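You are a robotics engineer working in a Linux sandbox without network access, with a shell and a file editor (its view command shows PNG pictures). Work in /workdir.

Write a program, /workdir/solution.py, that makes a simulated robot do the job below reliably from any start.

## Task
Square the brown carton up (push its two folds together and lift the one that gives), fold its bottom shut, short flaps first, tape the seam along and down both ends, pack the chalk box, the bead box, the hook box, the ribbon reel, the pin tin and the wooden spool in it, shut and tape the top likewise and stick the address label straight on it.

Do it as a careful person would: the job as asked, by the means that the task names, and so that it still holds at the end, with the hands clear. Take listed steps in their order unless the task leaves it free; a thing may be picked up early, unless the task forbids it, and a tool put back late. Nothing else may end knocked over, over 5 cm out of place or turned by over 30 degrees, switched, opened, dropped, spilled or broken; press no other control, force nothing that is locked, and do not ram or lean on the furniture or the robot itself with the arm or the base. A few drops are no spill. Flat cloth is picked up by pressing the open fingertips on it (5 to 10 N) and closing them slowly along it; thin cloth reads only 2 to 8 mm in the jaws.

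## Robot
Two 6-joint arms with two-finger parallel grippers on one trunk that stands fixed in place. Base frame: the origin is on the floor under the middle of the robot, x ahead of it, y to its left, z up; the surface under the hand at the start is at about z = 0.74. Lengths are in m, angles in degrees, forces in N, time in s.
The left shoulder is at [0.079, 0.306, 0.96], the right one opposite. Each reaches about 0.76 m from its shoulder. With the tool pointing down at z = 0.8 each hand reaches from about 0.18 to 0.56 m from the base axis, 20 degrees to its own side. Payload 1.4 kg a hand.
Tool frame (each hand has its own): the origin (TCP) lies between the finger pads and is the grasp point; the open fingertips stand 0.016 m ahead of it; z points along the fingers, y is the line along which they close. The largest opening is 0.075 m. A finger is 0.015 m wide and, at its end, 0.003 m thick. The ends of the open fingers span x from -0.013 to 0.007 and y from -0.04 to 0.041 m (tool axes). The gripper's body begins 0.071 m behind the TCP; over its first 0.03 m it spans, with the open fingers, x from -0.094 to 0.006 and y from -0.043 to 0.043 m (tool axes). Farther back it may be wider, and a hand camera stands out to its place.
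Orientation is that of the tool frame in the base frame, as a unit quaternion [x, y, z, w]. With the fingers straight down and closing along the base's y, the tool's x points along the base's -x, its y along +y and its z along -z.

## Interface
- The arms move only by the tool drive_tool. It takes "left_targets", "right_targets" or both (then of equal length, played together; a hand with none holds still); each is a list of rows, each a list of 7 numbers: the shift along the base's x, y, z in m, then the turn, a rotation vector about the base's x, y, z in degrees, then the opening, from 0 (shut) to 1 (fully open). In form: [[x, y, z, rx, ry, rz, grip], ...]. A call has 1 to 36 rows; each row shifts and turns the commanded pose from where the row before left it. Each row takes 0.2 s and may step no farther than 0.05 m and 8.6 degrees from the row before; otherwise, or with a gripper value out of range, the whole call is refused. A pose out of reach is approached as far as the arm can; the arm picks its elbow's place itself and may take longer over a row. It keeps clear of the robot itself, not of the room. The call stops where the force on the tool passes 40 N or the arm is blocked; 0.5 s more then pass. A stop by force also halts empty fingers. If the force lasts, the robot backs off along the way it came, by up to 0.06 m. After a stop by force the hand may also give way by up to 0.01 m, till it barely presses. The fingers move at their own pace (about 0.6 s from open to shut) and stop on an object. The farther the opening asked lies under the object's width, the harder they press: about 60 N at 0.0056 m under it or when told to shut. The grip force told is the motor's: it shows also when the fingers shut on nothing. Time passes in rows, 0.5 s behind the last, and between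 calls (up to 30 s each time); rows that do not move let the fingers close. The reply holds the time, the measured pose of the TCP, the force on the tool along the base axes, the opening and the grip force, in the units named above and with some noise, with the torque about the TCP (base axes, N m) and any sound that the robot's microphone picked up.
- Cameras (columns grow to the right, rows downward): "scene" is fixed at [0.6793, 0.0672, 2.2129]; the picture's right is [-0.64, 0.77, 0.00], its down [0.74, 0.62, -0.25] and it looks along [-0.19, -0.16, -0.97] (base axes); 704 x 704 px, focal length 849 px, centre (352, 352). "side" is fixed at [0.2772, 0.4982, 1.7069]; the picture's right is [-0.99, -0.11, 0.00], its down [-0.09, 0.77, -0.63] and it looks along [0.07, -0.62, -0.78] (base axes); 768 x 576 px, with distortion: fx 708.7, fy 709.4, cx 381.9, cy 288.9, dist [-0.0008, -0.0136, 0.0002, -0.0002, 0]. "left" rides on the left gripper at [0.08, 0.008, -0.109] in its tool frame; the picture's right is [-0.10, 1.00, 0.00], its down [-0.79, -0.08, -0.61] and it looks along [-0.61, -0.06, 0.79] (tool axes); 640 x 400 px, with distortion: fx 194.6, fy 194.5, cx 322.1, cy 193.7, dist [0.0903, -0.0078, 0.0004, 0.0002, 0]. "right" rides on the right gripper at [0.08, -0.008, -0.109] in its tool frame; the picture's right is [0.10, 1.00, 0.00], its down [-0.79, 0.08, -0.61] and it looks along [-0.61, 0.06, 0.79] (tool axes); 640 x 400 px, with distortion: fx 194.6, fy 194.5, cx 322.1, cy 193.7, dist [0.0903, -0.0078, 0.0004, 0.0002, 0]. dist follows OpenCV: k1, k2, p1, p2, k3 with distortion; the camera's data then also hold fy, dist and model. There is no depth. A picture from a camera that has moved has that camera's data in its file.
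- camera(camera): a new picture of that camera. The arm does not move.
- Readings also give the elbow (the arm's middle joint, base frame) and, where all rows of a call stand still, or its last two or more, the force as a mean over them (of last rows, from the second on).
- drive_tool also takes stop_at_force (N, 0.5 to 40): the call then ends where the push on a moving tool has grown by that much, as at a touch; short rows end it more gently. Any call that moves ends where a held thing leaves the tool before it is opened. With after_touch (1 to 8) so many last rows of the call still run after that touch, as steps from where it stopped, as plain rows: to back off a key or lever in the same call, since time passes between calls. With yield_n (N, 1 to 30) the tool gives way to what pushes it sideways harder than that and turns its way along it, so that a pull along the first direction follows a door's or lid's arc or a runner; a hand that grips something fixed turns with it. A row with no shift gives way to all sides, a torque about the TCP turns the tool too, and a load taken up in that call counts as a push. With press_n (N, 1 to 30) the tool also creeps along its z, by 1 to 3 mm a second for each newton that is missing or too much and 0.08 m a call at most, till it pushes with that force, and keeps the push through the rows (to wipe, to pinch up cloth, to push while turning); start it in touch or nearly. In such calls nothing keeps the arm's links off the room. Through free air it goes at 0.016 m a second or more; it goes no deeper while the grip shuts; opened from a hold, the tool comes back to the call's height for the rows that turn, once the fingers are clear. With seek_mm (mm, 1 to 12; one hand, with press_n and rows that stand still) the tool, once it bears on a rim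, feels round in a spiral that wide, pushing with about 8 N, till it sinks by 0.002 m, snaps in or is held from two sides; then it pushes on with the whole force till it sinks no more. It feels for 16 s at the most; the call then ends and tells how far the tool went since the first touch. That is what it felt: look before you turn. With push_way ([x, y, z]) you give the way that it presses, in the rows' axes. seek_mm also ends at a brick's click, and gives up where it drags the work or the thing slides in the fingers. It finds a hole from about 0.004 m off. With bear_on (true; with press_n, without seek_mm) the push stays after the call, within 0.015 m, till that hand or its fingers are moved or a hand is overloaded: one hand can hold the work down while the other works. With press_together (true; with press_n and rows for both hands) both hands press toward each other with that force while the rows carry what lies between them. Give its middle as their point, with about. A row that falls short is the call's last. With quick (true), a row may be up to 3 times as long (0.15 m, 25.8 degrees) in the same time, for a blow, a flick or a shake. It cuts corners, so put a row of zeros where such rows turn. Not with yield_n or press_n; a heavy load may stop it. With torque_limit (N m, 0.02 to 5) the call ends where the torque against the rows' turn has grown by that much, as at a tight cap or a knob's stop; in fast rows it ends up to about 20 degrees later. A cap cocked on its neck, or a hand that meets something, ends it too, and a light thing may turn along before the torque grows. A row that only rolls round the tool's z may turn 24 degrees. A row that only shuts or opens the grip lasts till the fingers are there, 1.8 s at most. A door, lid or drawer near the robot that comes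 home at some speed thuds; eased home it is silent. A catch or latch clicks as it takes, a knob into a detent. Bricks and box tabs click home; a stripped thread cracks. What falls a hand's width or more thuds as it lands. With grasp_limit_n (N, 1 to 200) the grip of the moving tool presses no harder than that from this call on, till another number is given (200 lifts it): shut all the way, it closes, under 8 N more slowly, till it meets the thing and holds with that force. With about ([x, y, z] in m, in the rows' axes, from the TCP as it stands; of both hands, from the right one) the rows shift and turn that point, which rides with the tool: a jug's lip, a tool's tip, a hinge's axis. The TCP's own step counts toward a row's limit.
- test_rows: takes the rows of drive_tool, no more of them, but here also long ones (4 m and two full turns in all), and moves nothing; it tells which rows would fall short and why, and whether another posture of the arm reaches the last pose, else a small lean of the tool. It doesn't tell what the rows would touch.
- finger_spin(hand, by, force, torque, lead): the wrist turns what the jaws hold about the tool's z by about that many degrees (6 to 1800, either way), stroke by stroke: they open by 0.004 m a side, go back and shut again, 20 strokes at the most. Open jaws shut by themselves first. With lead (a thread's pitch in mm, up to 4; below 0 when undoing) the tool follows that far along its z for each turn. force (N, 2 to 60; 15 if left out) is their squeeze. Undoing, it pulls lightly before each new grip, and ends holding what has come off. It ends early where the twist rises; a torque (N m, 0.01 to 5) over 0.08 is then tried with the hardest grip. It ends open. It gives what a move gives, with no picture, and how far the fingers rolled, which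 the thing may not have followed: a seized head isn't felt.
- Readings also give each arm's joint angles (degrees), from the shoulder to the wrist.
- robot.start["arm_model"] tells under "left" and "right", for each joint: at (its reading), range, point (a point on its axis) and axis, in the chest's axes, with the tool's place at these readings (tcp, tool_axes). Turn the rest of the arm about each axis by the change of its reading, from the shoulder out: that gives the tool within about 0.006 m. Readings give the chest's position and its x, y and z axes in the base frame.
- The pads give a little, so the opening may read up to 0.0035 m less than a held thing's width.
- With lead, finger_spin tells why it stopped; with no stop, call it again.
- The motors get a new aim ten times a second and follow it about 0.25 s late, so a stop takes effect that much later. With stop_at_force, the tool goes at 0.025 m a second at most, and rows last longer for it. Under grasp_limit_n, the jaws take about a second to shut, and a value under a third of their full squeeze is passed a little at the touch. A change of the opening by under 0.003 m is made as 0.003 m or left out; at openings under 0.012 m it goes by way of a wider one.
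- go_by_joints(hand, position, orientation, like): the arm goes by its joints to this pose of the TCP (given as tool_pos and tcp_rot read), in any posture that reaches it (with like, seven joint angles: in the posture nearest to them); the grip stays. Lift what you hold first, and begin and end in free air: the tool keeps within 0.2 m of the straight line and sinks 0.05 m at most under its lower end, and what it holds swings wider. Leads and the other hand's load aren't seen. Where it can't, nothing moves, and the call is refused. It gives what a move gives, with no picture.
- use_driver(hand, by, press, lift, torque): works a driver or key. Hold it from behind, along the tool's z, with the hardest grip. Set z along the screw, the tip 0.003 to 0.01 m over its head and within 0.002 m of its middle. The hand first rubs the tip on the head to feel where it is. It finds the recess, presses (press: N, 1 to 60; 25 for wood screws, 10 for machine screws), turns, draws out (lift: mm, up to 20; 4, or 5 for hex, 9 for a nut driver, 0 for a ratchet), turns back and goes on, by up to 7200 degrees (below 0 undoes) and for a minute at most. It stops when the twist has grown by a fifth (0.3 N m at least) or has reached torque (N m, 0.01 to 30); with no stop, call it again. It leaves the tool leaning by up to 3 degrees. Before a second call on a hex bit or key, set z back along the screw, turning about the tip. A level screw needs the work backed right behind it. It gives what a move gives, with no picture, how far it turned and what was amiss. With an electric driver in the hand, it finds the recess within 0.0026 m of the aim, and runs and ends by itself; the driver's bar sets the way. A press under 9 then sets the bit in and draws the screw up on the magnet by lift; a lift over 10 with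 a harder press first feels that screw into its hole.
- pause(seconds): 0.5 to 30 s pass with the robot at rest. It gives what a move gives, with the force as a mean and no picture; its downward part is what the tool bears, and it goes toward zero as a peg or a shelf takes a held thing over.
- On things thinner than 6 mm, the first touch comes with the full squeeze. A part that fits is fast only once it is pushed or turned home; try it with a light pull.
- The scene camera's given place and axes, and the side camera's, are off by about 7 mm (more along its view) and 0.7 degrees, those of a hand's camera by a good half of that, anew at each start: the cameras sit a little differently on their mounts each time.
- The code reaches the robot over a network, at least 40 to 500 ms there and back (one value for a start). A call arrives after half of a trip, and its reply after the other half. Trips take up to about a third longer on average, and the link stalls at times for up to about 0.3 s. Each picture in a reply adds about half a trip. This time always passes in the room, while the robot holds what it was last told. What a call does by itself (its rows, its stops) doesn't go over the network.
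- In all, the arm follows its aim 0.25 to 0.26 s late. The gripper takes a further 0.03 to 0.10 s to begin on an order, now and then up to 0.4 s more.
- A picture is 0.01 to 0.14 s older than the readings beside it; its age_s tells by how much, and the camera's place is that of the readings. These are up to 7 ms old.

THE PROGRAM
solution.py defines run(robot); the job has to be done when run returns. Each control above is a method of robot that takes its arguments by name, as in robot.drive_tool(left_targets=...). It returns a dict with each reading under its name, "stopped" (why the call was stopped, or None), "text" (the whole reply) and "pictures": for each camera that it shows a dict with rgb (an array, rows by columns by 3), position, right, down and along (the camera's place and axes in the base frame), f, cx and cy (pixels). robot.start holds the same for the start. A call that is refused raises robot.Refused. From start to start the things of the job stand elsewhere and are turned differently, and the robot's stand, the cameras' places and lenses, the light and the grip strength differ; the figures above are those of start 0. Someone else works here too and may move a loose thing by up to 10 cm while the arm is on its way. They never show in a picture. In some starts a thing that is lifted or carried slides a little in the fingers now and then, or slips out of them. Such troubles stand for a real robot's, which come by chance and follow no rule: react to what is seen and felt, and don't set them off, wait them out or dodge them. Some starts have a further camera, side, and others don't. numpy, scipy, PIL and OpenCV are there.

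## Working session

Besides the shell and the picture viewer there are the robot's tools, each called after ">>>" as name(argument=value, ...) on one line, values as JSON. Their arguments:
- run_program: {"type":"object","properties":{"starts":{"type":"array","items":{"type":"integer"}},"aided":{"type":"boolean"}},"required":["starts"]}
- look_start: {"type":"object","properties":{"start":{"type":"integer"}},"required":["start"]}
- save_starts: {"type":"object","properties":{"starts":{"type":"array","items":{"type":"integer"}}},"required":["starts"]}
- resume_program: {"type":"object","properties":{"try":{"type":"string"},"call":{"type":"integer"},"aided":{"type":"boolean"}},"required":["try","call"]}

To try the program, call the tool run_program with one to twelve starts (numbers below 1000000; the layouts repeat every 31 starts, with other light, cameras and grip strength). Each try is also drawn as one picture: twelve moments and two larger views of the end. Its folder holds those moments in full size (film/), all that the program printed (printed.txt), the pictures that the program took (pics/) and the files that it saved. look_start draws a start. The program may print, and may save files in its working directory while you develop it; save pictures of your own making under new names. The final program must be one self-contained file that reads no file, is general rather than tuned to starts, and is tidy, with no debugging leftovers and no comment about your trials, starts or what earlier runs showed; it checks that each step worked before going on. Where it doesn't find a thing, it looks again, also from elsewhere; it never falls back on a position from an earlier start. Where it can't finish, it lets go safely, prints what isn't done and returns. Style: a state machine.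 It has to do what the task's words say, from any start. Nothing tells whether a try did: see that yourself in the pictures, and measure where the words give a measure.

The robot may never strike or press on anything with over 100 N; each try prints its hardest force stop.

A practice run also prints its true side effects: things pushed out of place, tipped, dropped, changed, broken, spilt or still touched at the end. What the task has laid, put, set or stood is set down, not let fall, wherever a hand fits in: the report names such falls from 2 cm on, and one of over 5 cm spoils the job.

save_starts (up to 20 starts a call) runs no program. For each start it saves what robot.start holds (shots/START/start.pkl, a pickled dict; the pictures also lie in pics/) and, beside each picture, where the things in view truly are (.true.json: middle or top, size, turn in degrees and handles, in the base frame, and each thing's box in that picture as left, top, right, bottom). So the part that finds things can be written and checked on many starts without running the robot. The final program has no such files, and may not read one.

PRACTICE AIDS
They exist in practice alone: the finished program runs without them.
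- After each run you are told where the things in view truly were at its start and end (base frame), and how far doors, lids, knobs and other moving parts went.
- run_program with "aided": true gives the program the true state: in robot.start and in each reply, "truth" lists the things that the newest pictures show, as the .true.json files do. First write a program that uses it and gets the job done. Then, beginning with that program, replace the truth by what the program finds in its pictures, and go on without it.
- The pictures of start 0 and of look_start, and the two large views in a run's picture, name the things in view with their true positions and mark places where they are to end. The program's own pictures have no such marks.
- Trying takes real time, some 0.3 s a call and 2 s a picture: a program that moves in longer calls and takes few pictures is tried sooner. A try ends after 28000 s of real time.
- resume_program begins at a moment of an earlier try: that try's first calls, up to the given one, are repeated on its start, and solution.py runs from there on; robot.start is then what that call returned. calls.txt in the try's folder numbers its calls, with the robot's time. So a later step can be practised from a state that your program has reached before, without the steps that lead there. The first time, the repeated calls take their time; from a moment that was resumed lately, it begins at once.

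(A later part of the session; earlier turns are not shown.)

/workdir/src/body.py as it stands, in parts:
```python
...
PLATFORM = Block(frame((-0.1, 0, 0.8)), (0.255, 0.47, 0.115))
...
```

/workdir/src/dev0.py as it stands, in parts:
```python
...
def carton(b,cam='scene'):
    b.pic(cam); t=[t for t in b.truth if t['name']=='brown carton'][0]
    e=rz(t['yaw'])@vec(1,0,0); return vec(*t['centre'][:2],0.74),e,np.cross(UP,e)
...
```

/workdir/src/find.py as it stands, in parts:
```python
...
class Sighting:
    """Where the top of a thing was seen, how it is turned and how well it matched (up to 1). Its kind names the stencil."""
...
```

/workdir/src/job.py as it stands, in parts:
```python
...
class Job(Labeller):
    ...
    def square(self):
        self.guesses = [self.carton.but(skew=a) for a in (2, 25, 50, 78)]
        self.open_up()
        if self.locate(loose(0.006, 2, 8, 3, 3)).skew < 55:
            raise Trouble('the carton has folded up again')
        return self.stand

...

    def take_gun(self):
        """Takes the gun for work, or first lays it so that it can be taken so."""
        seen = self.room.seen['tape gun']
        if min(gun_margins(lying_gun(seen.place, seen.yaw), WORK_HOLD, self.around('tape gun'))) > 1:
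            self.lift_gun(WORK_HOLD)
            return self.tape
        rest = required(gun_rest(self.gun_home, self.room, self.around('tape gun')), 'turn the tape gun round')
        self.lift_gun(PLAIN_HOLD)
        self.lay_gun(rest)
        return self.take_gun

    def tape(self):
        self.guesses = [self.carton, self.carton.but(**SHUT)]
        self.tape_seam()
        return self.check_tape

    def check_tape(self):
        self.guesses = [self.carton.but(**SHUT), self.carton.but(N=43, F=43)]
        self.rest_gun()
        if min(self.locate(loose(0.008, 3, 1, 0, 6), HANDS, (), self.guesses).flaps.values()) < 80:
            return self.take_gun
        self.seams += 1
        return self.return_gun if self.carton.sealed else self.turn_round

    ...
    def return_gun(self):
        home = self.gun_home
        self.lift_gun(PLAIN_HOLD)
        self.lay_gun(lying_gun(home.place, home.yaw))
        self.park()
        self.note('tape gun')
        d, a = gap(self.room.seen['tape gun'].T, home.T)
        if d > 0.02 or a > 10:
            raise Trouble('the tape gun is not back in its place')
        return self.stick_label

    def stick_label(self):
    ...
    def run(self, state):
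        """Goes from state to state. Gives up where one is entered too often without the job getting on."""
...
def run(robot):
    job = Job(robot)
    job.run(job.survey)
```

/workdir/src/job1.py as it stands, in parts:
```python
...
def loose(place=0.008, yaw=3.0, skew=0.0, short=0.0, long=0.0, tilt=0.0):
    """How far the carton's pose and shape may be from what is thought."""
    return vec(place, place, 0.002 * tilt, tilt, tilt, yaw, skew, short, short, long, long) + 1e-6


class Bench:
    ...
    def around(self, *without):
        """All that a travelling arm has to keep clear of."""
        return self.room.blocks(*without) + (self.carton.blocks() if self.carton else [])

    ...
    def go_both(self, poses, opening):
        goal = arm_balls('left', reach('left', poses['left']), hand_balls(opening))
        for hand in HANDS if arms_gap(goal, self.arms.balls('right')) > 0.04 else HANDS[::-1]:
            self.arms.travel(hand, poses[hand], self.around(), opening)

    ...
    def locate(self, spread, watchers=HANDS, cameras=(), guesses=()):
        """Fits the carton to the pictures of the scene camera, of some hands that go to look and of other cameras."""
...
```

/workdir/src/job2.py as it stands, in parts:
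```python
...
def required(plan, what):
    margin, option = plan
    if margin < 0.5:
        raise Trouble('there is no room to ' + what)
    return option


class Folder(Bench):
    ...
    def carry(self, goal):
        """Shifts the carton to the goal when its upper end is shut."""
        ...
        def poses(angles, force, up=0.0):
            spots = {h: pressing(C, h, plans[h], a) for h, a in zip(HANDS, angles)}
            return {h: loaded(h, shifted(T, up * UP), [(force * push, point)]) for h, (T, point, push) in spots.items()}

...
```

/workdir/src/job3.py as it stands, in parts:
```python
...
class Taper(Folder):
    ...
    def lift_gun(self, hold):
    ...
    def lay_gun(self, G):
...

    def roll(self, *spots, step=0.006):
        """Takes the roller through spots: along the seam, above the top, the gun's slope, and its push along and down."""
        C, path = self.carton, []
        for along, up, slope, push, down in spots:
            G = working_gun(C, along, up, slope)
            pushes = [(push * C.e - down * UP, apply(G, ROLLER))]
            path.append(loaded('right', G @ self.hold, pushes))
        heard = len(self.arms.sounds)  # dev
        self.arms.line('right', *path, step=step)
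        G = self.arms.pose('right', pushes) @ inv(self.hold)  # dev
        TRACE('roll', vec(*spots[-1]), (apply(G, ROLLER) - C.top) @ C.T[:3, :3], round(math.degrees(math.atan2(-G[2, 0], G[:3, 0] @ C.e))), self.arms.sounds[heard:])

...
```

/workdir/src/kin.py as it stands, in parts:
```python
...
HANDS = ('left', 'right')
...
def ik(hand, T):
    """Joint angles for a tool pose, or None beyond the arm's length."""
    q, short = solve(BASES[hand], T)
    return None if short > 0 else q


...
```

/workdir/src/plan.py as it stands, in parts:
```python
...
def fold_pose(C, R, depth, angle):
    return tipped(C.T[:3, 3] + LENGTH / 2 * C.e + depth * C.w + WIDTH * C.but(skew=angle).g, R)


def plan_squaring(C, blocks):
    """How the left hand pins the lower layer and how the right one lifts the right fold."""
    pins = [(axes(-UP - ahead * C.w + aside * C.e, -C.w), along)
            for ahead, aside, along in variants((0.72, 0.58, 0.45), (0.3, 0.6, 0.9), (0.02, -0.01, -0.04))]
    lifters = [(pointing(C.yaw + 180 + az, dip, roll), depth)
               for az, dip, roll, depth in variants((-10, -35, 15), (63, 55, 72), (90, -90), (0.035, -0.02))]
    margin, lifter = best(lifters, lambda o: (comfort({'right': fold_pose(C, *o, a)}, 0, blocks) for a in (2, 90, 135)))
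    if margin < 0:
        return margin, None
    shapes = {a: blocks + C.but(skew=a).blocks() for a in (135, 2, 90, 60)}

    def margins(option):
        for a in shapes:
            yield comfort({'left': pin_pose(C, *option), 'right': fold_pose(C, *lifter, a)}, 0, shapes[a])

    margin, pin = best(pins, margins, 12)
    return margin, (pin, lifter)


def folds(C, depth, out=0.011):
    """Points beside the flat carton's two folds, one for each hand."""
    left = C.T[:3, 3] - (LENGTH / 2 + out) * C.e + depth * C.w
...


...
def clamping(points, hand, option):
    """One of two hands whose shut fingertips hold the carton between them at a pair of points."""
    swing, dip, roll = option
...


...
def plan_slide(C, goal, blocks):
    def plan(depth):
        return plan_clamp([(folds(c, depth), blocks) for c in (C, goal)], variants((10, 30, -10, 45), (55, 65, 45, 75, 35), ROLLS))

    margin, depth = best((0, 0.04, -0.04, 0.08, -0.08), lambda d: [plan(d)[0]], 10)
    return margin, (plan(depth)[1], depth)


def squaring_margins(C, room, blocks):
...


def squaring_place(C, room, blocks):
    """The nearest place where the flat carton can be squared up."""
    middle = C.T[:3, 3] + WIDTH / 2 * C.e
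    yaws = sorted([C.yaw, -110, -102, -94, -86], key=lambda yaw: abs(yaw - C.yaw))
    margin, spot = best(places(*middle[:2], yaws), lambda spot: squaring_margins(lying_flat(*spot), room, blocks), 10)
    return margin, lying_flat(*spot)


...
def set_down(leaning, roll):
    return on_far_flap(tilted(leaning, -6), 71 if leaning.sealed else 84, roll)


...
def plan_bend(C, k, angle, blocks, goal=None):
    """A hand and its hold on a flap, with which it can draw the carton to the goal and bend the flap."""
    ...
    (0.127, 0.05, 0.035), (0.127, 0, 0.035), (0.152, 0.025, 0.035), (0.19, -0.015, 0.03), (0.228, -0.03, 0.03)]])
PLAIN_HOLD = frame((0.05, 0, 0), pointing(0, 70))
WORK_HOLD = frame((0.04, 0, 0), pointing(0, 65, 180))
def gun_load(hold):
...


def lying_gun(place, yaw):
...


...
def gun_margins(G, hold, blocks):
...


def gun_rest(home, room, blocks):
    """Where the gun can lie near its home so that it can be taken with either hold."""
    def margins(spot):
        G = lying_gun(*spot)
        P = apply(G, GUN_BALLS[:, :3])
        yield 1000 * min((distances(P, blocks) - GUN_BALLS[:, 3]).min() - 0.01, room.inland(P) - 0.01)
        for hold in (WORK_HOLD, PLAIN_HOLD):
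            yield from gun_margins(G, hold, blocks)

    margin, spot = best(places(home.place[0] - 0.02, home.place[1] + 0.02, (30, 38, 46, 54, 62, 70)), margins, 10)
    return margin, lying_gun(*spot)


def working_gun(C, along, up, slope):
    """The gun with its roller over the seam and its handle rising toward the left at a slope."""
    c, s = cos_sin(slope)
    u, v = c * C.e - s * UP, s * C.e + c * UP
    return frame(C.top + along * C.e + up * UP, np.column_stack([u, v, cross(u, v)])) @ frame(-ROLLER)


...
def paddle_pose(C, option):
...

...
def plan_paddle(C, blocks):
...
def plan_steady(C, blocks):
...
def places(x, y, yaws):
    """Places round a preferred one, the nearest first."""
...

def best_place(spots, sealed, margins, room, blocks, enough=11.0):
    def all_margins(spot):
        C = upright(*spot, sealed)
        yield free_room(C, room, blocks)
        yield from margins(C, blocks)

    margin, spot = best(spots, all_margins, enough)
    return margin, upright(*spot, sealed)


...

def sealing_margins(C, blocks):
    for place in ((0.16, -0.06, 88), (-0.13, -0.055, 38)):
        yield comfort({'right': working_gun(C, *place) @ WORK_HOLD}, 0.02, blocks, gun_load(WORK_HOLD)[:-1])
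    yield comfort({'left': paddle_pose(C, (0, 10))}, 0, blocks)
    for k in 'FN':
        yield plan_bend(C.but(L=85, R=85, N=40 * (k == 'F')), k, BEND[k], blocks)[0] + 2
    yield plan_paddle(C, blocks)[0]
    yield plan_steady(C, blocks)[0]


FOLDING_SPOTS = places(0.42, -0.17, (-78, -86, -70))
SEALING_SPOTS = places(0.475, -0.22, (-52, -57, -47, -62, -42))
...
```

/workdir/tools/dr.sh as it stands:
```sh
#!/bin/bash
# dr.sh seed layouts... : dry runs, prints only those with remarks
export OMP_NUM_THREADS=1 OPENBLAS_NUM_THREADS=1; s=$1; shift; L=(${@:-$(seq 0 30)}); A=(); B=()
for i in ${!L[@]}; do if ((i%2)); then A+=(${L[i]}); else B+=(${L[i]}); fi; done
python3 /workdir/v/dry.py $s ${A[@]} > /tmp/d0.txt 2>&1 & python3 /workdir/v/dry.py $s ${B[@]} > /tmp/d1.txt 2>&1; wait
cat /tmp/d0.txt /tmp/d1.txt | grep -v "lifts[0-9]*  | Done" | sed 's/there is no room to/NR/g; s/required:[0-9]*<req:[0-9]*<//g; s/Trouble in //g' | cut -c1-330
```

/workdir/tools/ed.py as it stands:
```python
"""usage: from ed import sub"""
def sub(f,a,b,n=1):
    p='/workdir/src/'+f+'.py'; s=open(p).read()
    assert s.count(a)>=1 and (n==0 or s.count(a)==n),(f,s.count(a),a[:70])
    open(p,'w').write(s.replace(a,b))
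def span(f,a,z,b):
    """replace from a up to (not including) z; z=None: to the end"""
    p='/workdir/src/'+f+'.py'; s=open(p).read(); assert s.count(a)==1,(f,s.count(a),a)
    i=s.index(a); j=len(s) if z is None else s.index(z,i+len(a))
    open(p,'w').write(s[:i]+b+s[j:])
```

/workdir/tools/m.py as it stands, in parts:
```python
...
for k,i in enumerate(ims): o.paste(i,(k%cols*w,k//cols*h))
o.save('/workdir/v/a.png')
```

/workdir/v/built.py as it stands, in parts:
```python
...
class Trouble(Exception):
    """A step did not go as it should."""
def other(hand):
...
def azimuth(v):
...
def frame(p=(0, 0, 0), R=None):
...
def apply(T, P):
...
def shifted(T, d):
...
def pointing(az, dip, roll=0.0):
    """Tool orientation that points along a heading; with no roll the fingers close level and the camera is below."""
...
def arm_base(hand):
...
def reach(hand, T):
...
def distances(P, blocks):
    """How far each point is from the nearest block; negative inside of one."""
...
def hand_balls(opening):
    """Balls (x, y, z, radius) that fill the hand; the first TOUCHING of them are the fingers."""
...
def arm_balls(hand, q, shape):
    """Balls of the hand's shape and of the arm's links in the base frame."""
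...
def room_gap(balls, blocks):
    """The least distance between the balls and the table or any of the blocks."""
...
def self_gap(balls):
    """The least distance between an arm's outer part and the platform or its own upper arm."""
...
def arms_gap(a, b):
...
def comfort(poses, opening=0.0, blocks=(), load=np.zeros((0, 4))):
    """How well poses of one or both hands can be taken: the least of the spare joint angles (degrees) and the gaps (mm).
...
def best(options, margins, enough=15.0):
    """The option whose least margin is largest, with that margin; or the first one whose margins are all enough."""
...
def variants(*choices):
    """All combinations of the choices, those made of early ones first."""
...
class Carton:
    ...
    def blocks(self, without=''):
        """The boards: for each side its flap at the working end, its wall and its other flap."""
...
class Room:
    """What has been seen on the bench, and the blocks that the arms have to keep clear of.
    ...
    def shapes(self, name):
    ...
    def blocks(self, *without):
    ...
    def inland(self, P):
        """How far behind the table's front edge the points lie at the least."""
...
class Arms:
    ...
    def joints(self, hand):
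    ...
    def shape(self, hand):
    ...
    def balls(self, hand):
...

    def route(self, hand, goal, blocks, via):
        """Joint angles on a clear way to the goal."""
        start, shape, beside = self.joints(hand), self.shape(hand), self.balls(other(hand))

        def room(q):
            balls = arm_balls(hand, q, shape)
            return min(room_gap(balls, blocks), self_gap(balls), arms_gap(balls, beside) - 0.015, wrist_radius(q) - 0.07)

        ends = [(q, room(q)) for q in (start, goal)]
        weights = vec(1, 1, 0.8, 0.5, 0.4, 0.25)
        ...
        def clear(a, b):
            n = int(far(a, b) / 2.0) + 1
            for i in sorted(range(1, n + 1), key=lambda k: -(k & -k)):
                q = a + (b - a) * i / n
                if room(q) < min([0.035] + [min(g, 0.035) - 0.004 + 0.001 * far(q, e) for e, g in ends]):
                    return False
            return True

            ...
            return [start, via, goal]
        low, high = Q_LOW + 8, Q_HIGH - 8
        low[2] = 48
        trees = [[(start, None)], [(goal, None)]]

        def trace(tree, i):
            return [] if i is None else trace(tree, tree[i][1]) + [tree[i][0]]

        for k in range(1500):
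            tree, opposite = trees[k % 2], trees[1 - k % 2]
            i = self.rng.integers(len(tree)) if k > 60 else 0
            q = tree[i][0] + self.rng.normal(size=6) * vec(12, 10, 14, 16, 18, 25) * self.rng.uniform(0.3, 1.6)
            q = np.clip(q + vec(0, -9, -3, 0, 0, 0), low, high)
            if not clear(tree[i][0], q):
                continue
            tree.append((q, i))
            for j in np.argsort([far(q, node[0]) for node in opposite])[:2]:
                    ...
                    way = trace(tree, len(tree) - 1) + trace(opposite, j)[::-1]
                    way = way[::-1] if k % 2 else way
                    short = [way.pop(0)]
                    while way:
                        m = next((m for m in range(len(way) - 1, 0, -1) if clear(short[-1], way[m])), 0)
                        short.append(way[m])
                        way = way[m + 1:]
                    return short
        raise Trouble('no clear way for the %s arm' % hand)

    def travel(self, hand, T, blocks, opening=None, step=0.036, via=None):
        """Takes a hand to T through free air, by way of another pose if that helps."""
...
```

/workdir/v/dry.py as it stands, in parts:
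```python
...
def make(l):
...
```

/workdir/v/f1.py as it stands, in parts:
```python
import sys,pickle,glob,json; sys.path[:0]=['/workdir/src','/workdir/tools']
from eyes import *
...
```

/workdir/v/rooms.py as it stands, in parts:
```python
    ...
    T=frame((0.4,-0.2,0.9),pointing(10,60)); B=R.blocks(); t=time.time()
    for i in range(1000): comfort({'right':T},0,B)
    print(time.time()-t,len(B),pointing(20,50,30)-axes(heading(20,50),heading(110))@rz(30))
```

```bash
cd /workdir; cat > v/top.py <<'X'
import sys; sys.argv=sys.argv[:1]
import dry; from dry import *
def upto(seed,l,state,count=1):
    dry.seed=seed; j=make(l); c=[0]
    class D(BaseException): pass
    def cp(j,st):
        c[0]+=st.__name__==state
        if c[0]>=count: raise D
    builtins.CHECKPOINT=cp
    try: j.run(j.survey)
    except D: pass
    return j
def top(j,extra=(),label='',S=380):
    im=np.full((int(S*0.95),int(S*1.2),3),255,np.uint8)
    px=lambda P:np.column_stack([(0.4-P[:,1])*S,(0.95-P[:,0])*S]).astype(np.int32)
    for b,c in [(b,(90,90,90)) for b in j.room.blocks()+[PLATFORM]]+[(b,(0,90,200)) for b in j.carton.blocks()]+[(b,(0,160,0)) for b in extra]:
        P=apply(b.T,np.array(list(itertools.product((1,-1),repeat=3)))*b.half); cv2.polylines(im,[cv2.convexHull(px(P))],True,c,1)
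    cv2.polylines(im,[px(apply(j.room.bench,np.array([(0,0,0),(0,2,0.)])))],False,(200,0,0))
    for h in HANDS: cv2.circle(im,tuple(map(int,px(arm_base(h)[None])[0])),5,(0,0,255))
    cv2.putText(im,label,(5,20),0,.6,(0,0,0)); return im
def sheet(ims,n=3):
    ims=ims+[ims[0]*0]*(-len(ims)%n); cv2.imwrite('/workdir/v/a.png',np.vstack([np.hstack(ims[i:i+n]) for i in range(0,len(ims),n)]))
X
cat > /tmp/q.py <<'X'
import sys; sys.path.insert(0,'/workdir/v')
from top import *
ims=[]
for sd,l,st in ((3,25,'take_gun'),(2,6,'take_gun'),(2,1,'take_gun'),(3,8,'make_room'),(3,27,'square'),(2,0,'square')):
    j=upto(sd,l,st); ex=[]
    if st=='take_gun':
        m,G=gun_rest(j.gun_home,j.room,j.around('tape gun')); R=Room(); R.seen['tape gun']=Sighting('tape gun',G[:3,3],azimuth(G[:3,0])); ex=R.shapes('tape gun')
        h=j.gun_home; print(l,m,G[:2,3],azimuth(G[:3,0]),'home',h.place,h.yaw,list(gun_margins(lying_gun(h.place,h.yaw),PLAIN_HOLD,j.around('tape gun'))),ik('right',G@WORK_HOLD))
    ims.append(top(j,ex,str(l)))
sheet(ims)
X
python3 /tmp/q.py
```

```text
Trouble in stand: there is no room to stand the carton up
     at required:12<req:53<spot:73
Trouble in stand: there is no room to stand the carton up
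     at required:12<req:53<spot:73
Trouble in stand: there is no room to stand the carton up
     at required:12<req:53<spot:73
Trouble in stand: there is no room to stand the carton up
     at required:12<req:53<spot:73
Not done: shutting and taping the bottom, packing the chalk box, packing the bead box, packing the hook box, packing the ribbon reel, packing the pin tin, packing the wooden spool, shutting and taping the top, sticking the label on, tidying up.
25 10.607129583890526 [ 0.415 -0.417] 54.0 home [ 0.475 -0.437  0.797] 12.944317689931262 [58.378025397826875, 50.06126027023765, 45.630905692160724] [-29.263  38.55  114.853  25.122  24.435  97.493]
6 0.23443362312671923 [ 0.473 -0.493] 38.0 home [ 0.453 -0.493  0.797] 10.352850243125065 [58.685938411202386, 49.57676820469064, 44.96707613247375] [-34.054  48.692  96.273  29.505  22.94  109.05 ]
Trouble in stand: there is no room to stand the carton up
     at required:12<req:53<spot:73
Trouble in stand: there is no room to stand the carton up
     at required:12<req:53<spot:73
Trouble in stand: there is no room to stand the carton up
     at required:12<req:53<spot:73
Trouble in stand: there is no room to stand the carton up
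     at required:12<req:53<spot:73
Not done: shutting and taping the bottom, packing the chalk box, packing the bead box, packing the hook box, packing the ribbon reel, packing the pin tin, packing the wooden spool, shutting and taping the top, sticking the label on, tidying up.
1 14.072602076256914 [ 0.45  -0.607] 38.0 home [ 0.47  -0.647  0.797] 4.336943670182109 [-120.0, -120.0, -120.0] [-45.869  61.063  68.675  48.014  23.969  96.977]
```

View /workdir/v/a.png

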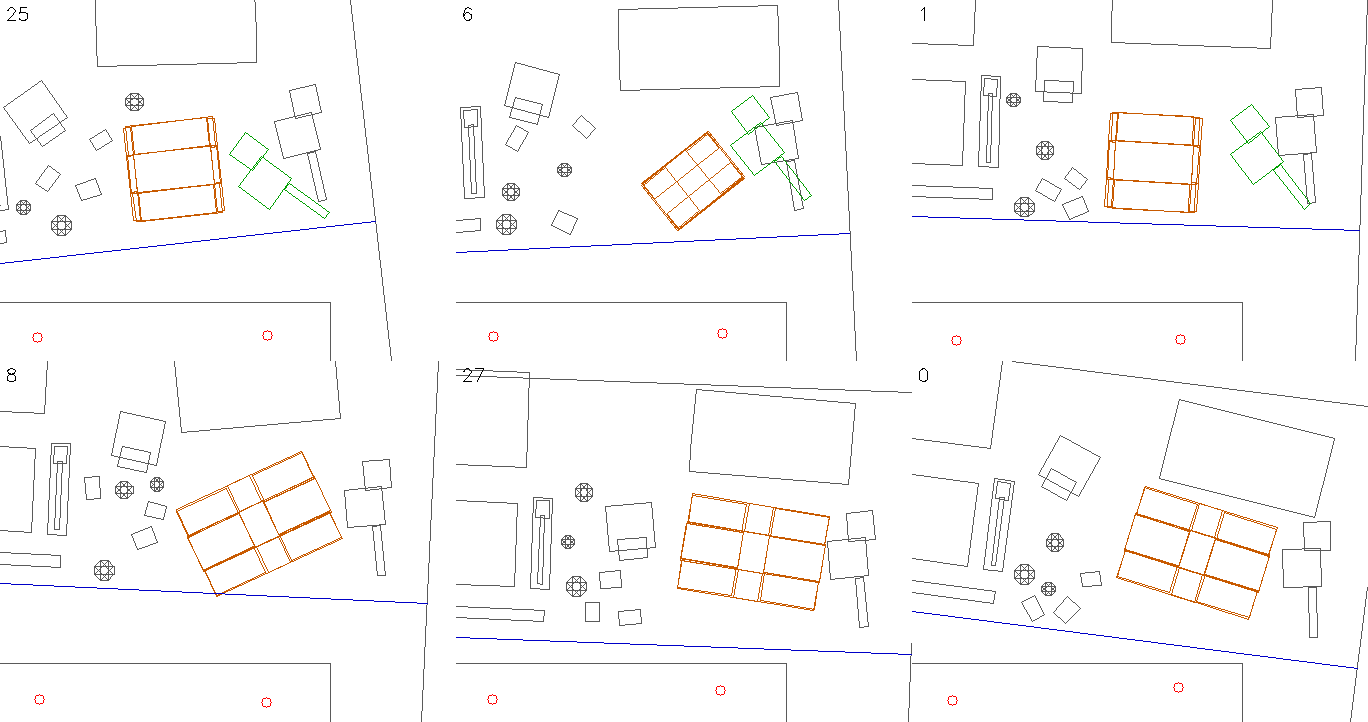

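```bash
cd /workdir; python3 - <<'X'
import sys; sys.path.insert(0,'/workdir/tools')
from ed import *
sub('plan',"71 if leaning.sealed else 84","71 if leaning.sealed else 78")
sub('plan',"room.inland(P) - 0.01)\n        for hold","room.inland(P[3:]) - 0.01)\n        for hold")
X
cat > /tmp/q.py <<'X'
import sys; sys.path.insert(0,'/workdir/v')
from top import *
ims=[]
for sd,l in ((3,25),(2,25),(2,6)):
    j=upto(sd,l,'take_gun'); B=j.around('tape gun'); print(l,j.carton.middle,j.carton.yaw); ex=[]
    for yaw in range(-180,180,15):
        def margins(p):
            G=lying_gun(p,yaw); P=apply(G,GUN_BALLS[:,:3])
            yield 1000*min((distances(P,B)-GUN_BALLS[:,3]).min()-.01,j.room.inland(P[3:])-.01)
            for hold in (WORK_HOLD,PLAIN_HOLD): yield from gun_margins(G,hold,B)
        m,p=best(itertools.product(np.arange(.3,.7,.02),np.arange(-.6,.2,.02)),margins,99)
        if m>0:
            print('  ',yaw,round(m),np.round(p,2),end=''); R=Room(); R.seen['tape gun']=Sighting('tape gun',vec(*p,.8),yaw); ex+=R.shapes('tape gun')[:2]
    print(); ims.append(top(j,ex,str(l)))
for sd,l in ((3,8),(2,8),(3,27)):
    j=upto(sd,l,'make_room'); C=j.carton; B=j.room.blocks(); m,g=squaring_place(C,j.room,B); print(l,list(squaring_margins(C,j.room,B)),m,g.middle-C.middle,C.yaw,g.yaw)
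    for d in (0,.04,-.04,.08,-.08):
        print(d,[[round(best(variants((10,30,-10,45),(55,65,45,75,35),ROLLS),lambda o:[comfort({h:clamping(folds(c,d),h,o)},0,B) for c in cs])[0]) for cs in ([C],[g],[C,g])] for h in HANDS])
    ims.append(top(j,g.blocks(),str(l)))
sheet(ims)
X
python3 /tmp/q.py
```

```text
25 [ 0.476 -0.217  0.866] -51.31041731428608
   -45 5 [ 0.5  -0.04]   -30 20 [0.38 0.06]   -15 12 [0.3  0.06]
25 [ 0.468 -0.217  0.866] -52.30829871314508
   -45 10 [ 0.5  -0.04]   -30 20 [0.36 0.06]   -15 10 [0.3  0.06]
6 [ 0.474 -0.224  0.866] -51.39187275392168
   -75 4 [ 0.32 -0.36]   -60 1 [ 0.3 -0.3]   -45 11 [ 0.5  -0.04]   -30 10 [0.44 0.  ]   -15 10 [0.32 0.04]   30 4 [ 0.34 -0.5 ]
8 [np.float64(7.030381147942977), np.float64(14.81274205025504), -86.4294033947047] 10.486813674672767 [-0.02  0.    0.  ] -65.0 -94.0
0 [[31, 19, 19], [-87, 21, -87]]
0.04 [[36, 20, 20], [-48, 26, -48]]
-0.04 [[24, 16, 16], [-120, 20, -120]]
0.08 [[31, 25, 25], [0, 25, 0]]
-0.08 [[23, 20, 20], [-120, 13, -120]]
8 [np.float64(7.030381147942977), np.float64(14.81274205025504), -86.66038586855166] 11.313241688196369 [-0.02  0.    0.  ] -65.0 -94.0
0 [[31, 19, 19], [-120, 19, -120]]
0.04 [[37, 20, 20], [-48, 23, -48]]
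-0.04 [[24, 17, 17], [-120, 17, -120]]
0.08 [[33, 25, 25], [0, 22, 0]]
-0.08 [[23, 19, 19], [-120, 13, -120]]
27 [np.float64(-10.080037525820543), np.float64(28.569653672361667), np.float64(-20.42523140965291)] 6.580974033042058 [ 0.06 -0.02  0.  ] -80.0 -102.0
0 [[21, 0, 0], [15, 2, -9]]
0.04 [[19, 17, 20], [16, 16, 16]]
-0.04 [[18, -11, -11], [17, -22, -24]]
0.08 [[30, 16, 13], [16, 20, 16]]
-0.08 [[17, -9, -9], [16, -12, -12]]
```

View /workdir/v/a.png

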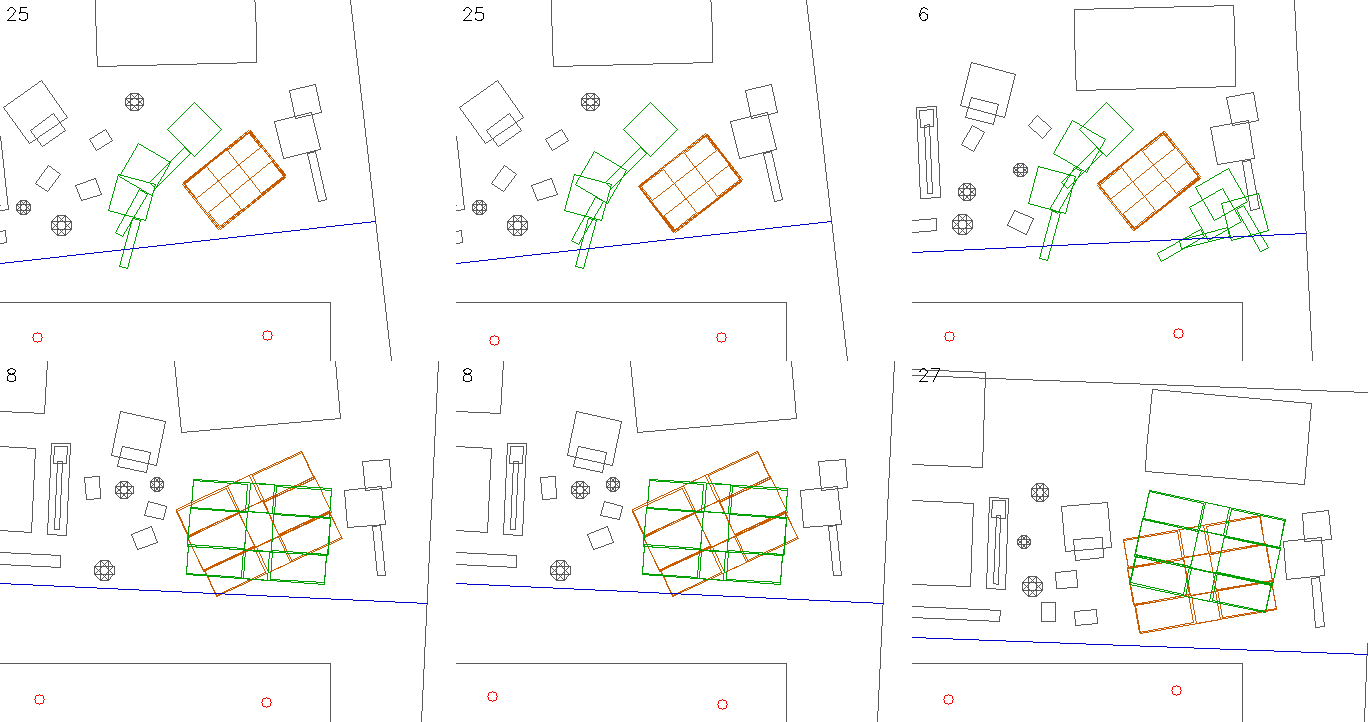

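```bash
cd /workdir; cat > /tmp/e.py <<'X'
import sys; sys.path.insert(0,'/workdir/tools')
from ed import *
sub('plan',"(0, 0.04, -0.04, 0.08, -0.08)","(0, 0.04, -0.04, 0.08, -0.08, 0.105)")
sub('plan',"PLAIN_HOLD = frame((0.05, 0, 0), pointing(0, 70))","PLAIN_HOLDS = [frame((0.05, 0, 0), pointing(0, dip)) for dip in (70, 60)]")
span('plan','def gun_rest(','def working_gun','''def plan_plain_hold(lies, blocks):
    """The hold with which the gun can be taken from one place to another."""
    return best(PLAIN_HOLDS, lambda hold: (margin for G in lies for margin in gun_margins(G, hold, blocks)), 8)


def gun_rest(home, room, blocks):
    """Where the gun can lie so that it can be taken with either hold: near its home or else left of the carton."""
    def margins(spot):
        G = lying_gun(*spot)
        P = apply(G, GUN_BALLS[:, :3])
        yield 1000 * min((distances(P, blocks) - GUN_BALLS[:, 3]).min() - 0.01, room.inland(P[3:]) - 0.02)
        yield from gun_margins(G, WORK_HOLD, blocks)
        yield plan_plain_hold([G], blocks)[0] + 2

    margin, spot = best(places(home.place[0] - 0.02, home.place[1] + 0.02, (30, 38, 46, 54, 62, 70)), margins, 10)
    if margin < 6:
        margin, spot = best([spot] + places(0.42, 0.02, (-30, -38, -22, -46, -54)), margins)
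    return margin, lying_gun(*spot)


''')
span('plan','def sealing_margins','FOLDING_SPOTS =','''def taping_margins(C, blocks):
    for place in ((0.16, -0.06, 88), (-0.13, -0.055, 38)):
        yield comfort({'right': working_gun(C, *place) @ WORK_HOLD}, 0.02, blocks, gun_load(WORK_HOLD)[:-1])
    yield comfort({'left': paddle_pose(C, (0, 10))}, 0, blocks)
    yield plan_paddle(C, blocks)[0]
    yield plan_steady(C, blocks)[0]


def sealing_margins(C, blocks):
    yield from taping_margins(C, blocks)
    for k in 'FN':
        yield plan_bend(C.but(L=85, R=85, N=40 * (k == 'F')), k, BEND[k], blocks)[0] + 2


''')
span('job','    def take_gun(','    def tape(','''    def take_gun(self):
        """Takes the gun for work, after placing the carton and the gun for that if need be."""
        seen = self.room.seen['tape gun']
        if min(taping_margins(self.carton, self.room.blocks('tape gun'))) < 1:
            self.carry(self.spot(SEALING_SPOTS, taping_margins, 'tape the seam'))
            self.locate(loose(0.008, 3, 1, 2, 4))
        elif min(gun_margins(lying_gun(seen.place, seen.yaw), WORK_HOLD, self.around('tape gun'))) < 1:
            self.move_gun(required(gun_rest(self.gun_home, self.room, self.around('tape gun')), 'turn the tape gun round'))
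        else:
            self.lift_gun(WORK_HOLD)
            return self.tape
        return self.take_gun

''')
sub('job',"        return self.return_gun if self.carton.sealed else self.turn_round","        near_home = gap(self.room.seen['tape gun'].T, self.gun_home.T)[0] < 0.2\n        return self.turn_round if near_home and self.seams < 2 else self.return_gun")
sub('job',"        self.lift_gun(PLAIN_HOLD)\n        self.lay_gun(lying_gun(home.place, home.yaw))","        self.move_gun(lying_gun(home.place, home.yaw))")
sub('job',"place')\n        return self.stick_label","place')\n        return self.turn_round if self.seams < 2 else self.stick_label")
sub('job3',"    def roll(",'''    def move_gun(self, goal):
        seen = self.room.seen['tape gun']
        self.lift_gun(required(plan_plain_hold([lying_gun(seen.place, seen.yaw), goal], self.around('tape gun')), 'take the tape gun'))
        self.lay_gun(goal)

    def roll(''')
X
python3 /tmp/e.py; cat > /tmp/q.py <<'X'
import sys; sys.path.insert(0,'/workdir/v')
from top import *
j=upto(3,27,'make_room'); C=j.carton
for w in ([],list(ITEMS),['tape gun'],['label'],['sheet']):
    m,g=squaring_place(C,j.room,j.room.blocks(*w)); print(w[:1],m,g.middle-C.middle,g.yaw)
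for sd,l in ((2,0),(2,23),(3,20)):
  j=upto(sd,l,'square'); A=j.arms; o=A.route
  def route(h,goal,blocks,via):
    try: return o(h,goal,blocks,via)
    except Trouble:
        for q in (A.joints(h),goal):
            b=arm_balls(h,q,A.shape(h)); print(l,h,q,vec(room_gap(b,blocks),self_gap(b),arms_gap(b,A.balls(other(h)))))
        raise
  A.route=route
  try: j.square()
  except Trouble as e: print(e)
X
python3 /tmp/q.py
```

```text
[] 6.580974033042058 [ 0.06 -0.02  0.  ] -102.0
['chalk box'] 6.580974033042058 [ 0.06 -0.02  0.  ] -102.0
['tape gun'] 11.110948217470616 [ 0.02 -0.04  0.  ] -102.0
['label'] 11.506745400439149 [0.04 0.   0.  ] -94.0
['sheet'] 6.580974033042058 [ 0.06 -0.02  0.  ] -102.0
0 right [-28.593 -24.883 128.322  53.374  18.656 -36.023] [0.153 0.049 0.048]
0 right [-43.572  45.276  83.293  64.742  12.31  -42.785] [0.033 0.12  0.052]
no clear way for the right arm
23 right [  5. -25.  85.  70.   0.  -0.] [0.155 0.107 0.046]
23 right [-26.242  65.809  44.978  70.194  17.394   0.738] [0.004 0.184 0.036]
no clear way for the right arm
20 right [-20.719 -15.638 126.085  44.782  16.6   -32.395] [0.168 0.07  0.044]
20 right [-34.577  80.002  19.004  83.378  16.594  -5.408] [0.02  0.185 0.033]
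no clear way for the right arm
```

```bash
cd /workdir; cat > /tmp/e.py <<'X'
import sys; sys.path.insert(0,'/workdir/tools')
from ed import *
sub('plan',"def best_place(",'''def best_spot(spots, margins, enough):
    """The best of the spots or, if none is good enough, of those close round that one."""
    (x, y), yaw = best(spots, margins, enough)[1]
    steps = variants(*[(0, 0.007, -0.007, 0.014, -0.014)] * 2, (0, 3, -3))
    return best([((x + dx, y + dy), yaw + turned) for dx, dy, turned in steps], margins, enough)


def best_place(''')
sub('plan',"best(spots, all_margins, enough)","best_spot(spots, all_margins, enough)")
sub('plan',"best(places(*middle[:2], yaws)","best_spot(places(*middle[:2], yaws)")
sub('plan',"best(places(home.place[0]","best_spot(places(home.place[0]")
sub('plan',"""    margin, lifter = best(lifters, lambda o: (comfort({'right': fold_pose(C, *o, a)}, 0, blocks) for a in (2, 90, 135)))""",
"""    margin, lifter = best(lifters, lambda o: (comfort({'right': shifted(fold_pose(C, *o, a), out * C.e)}, 0, blocks) + 300 * out
                                              for a, out in ((2, 0), (90, 0), (135, 0), (2, 0.018))))""")
span('job1',"        goal = arm_balls('left', reach('left'","            self.arms.travel(hand, poses[hand]",'''        goals = {h: arm_balls(h, reach(h, poses[h]), hand_balls(opening)) for h in HANDS}
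        for hand in sorted(HANDS, key=lambda h: -min(arms_gap(goals[h], self.arms.balls(other(h))), 0.1)):
''')
sub('motion',"def route(self, hand, goal, blocks, via):","def route(self, hand, goal, blocks, via, berth=0.035):")
sub('motion','clear way to the goal."""','clear way to the goal, with a wide berth if that can be had."""')
sub('motion',"min([0.035] + [min(g, 0.035)","min([berth] + [min(g, berth)")
sub('motion',"range(1500)","range(1000)")
sub('motion',"        raise Trouble('no clear way","        if berth > 0.02:\n            return self.route(hand, goal, blocks, via, 0.015)\n        raise Trouble('no clear way")
X
python3 /tmp/e.py; tools/dr.sh 2; echo; tools/dr.sh 3
```

```text
25 t1477 cpu14 lifts12 nowatch | check_tape: no clear way for the right arm at route:206<route:205<travel:212<watch:74<locate:35 Done.
27 t1395 cpu11 lifts10 square the carton 2 | Done.
8 t62 cpu1 lifts0 slide the carton 0; slide the carton -4; slide the carton -8 | make_room: NR slide the carton at slide_flat:37 Not done: shutting a

3 t1451 cpu8 lifts12 nowatch | Done.
15 t1327 cpu8 lifts9 bend a flap 3 | Done.
27 t227 cpu4 lifts1 square the carton -6; square the carton 0 | square: NR square the carton at open_up:83 Not done: shutting a
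8 t62 cpu1 lifts0 slide the carton 0; slide the carton -5; slide the carton -7; slide the carton -9 | make_room: NR slide the carton at slide_flat:37 Not done: shutting a
```

```bash
cd /workdir; ls; wc -l src/*.py; cat solution.py | head -40; ls runs | tail -20
```

```text
bak
pics
runs
shots
solution.py
src
start0
tools
v
   114 src/body.py
    77 src/calib.py
    74 src/carton.py
    33 src/dev.py
   109 src/dev0.py
    90 src/eyes.py
   214 src/find.py
    91 src/harness.py
   312 src/job.py
   174 src/job1.py
   254 src/job2.py
   109 src/job3.py
   113 src/job4.py
    86 src/job5.py
   234 src/kin.py
   237 src/motion.py
   646 src/plan.py
    61 src/room.py
   265 src/vision.py
  3293 total
import sys; sys.path.insert(0,'/workdir/src')
def run(robot):
    import harness,dev
    c=[t for t in robot.start['truth'] if t['name']=='brown carton'][0]['centre']
    if abs(c[0]-0.429)+abs(c[1]+0.177)<0.003 or abs(c[0]-0.452)+abs(c[1]+0.231)<0.003: harness.main(robot,None,None,lambda job,name: name=='take_gun')
    else: harness.main(robot,None,dev.tumble)
094_start2
094_start4
094_start5
094_start6
094_start7
094_start8
095_start10
095_start12
095_start13
095_start14
095_start17
095_start18
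095_start19
095_start9
096_start10
096_start12
096_start13
096_start17
096_start19
096_start9
```

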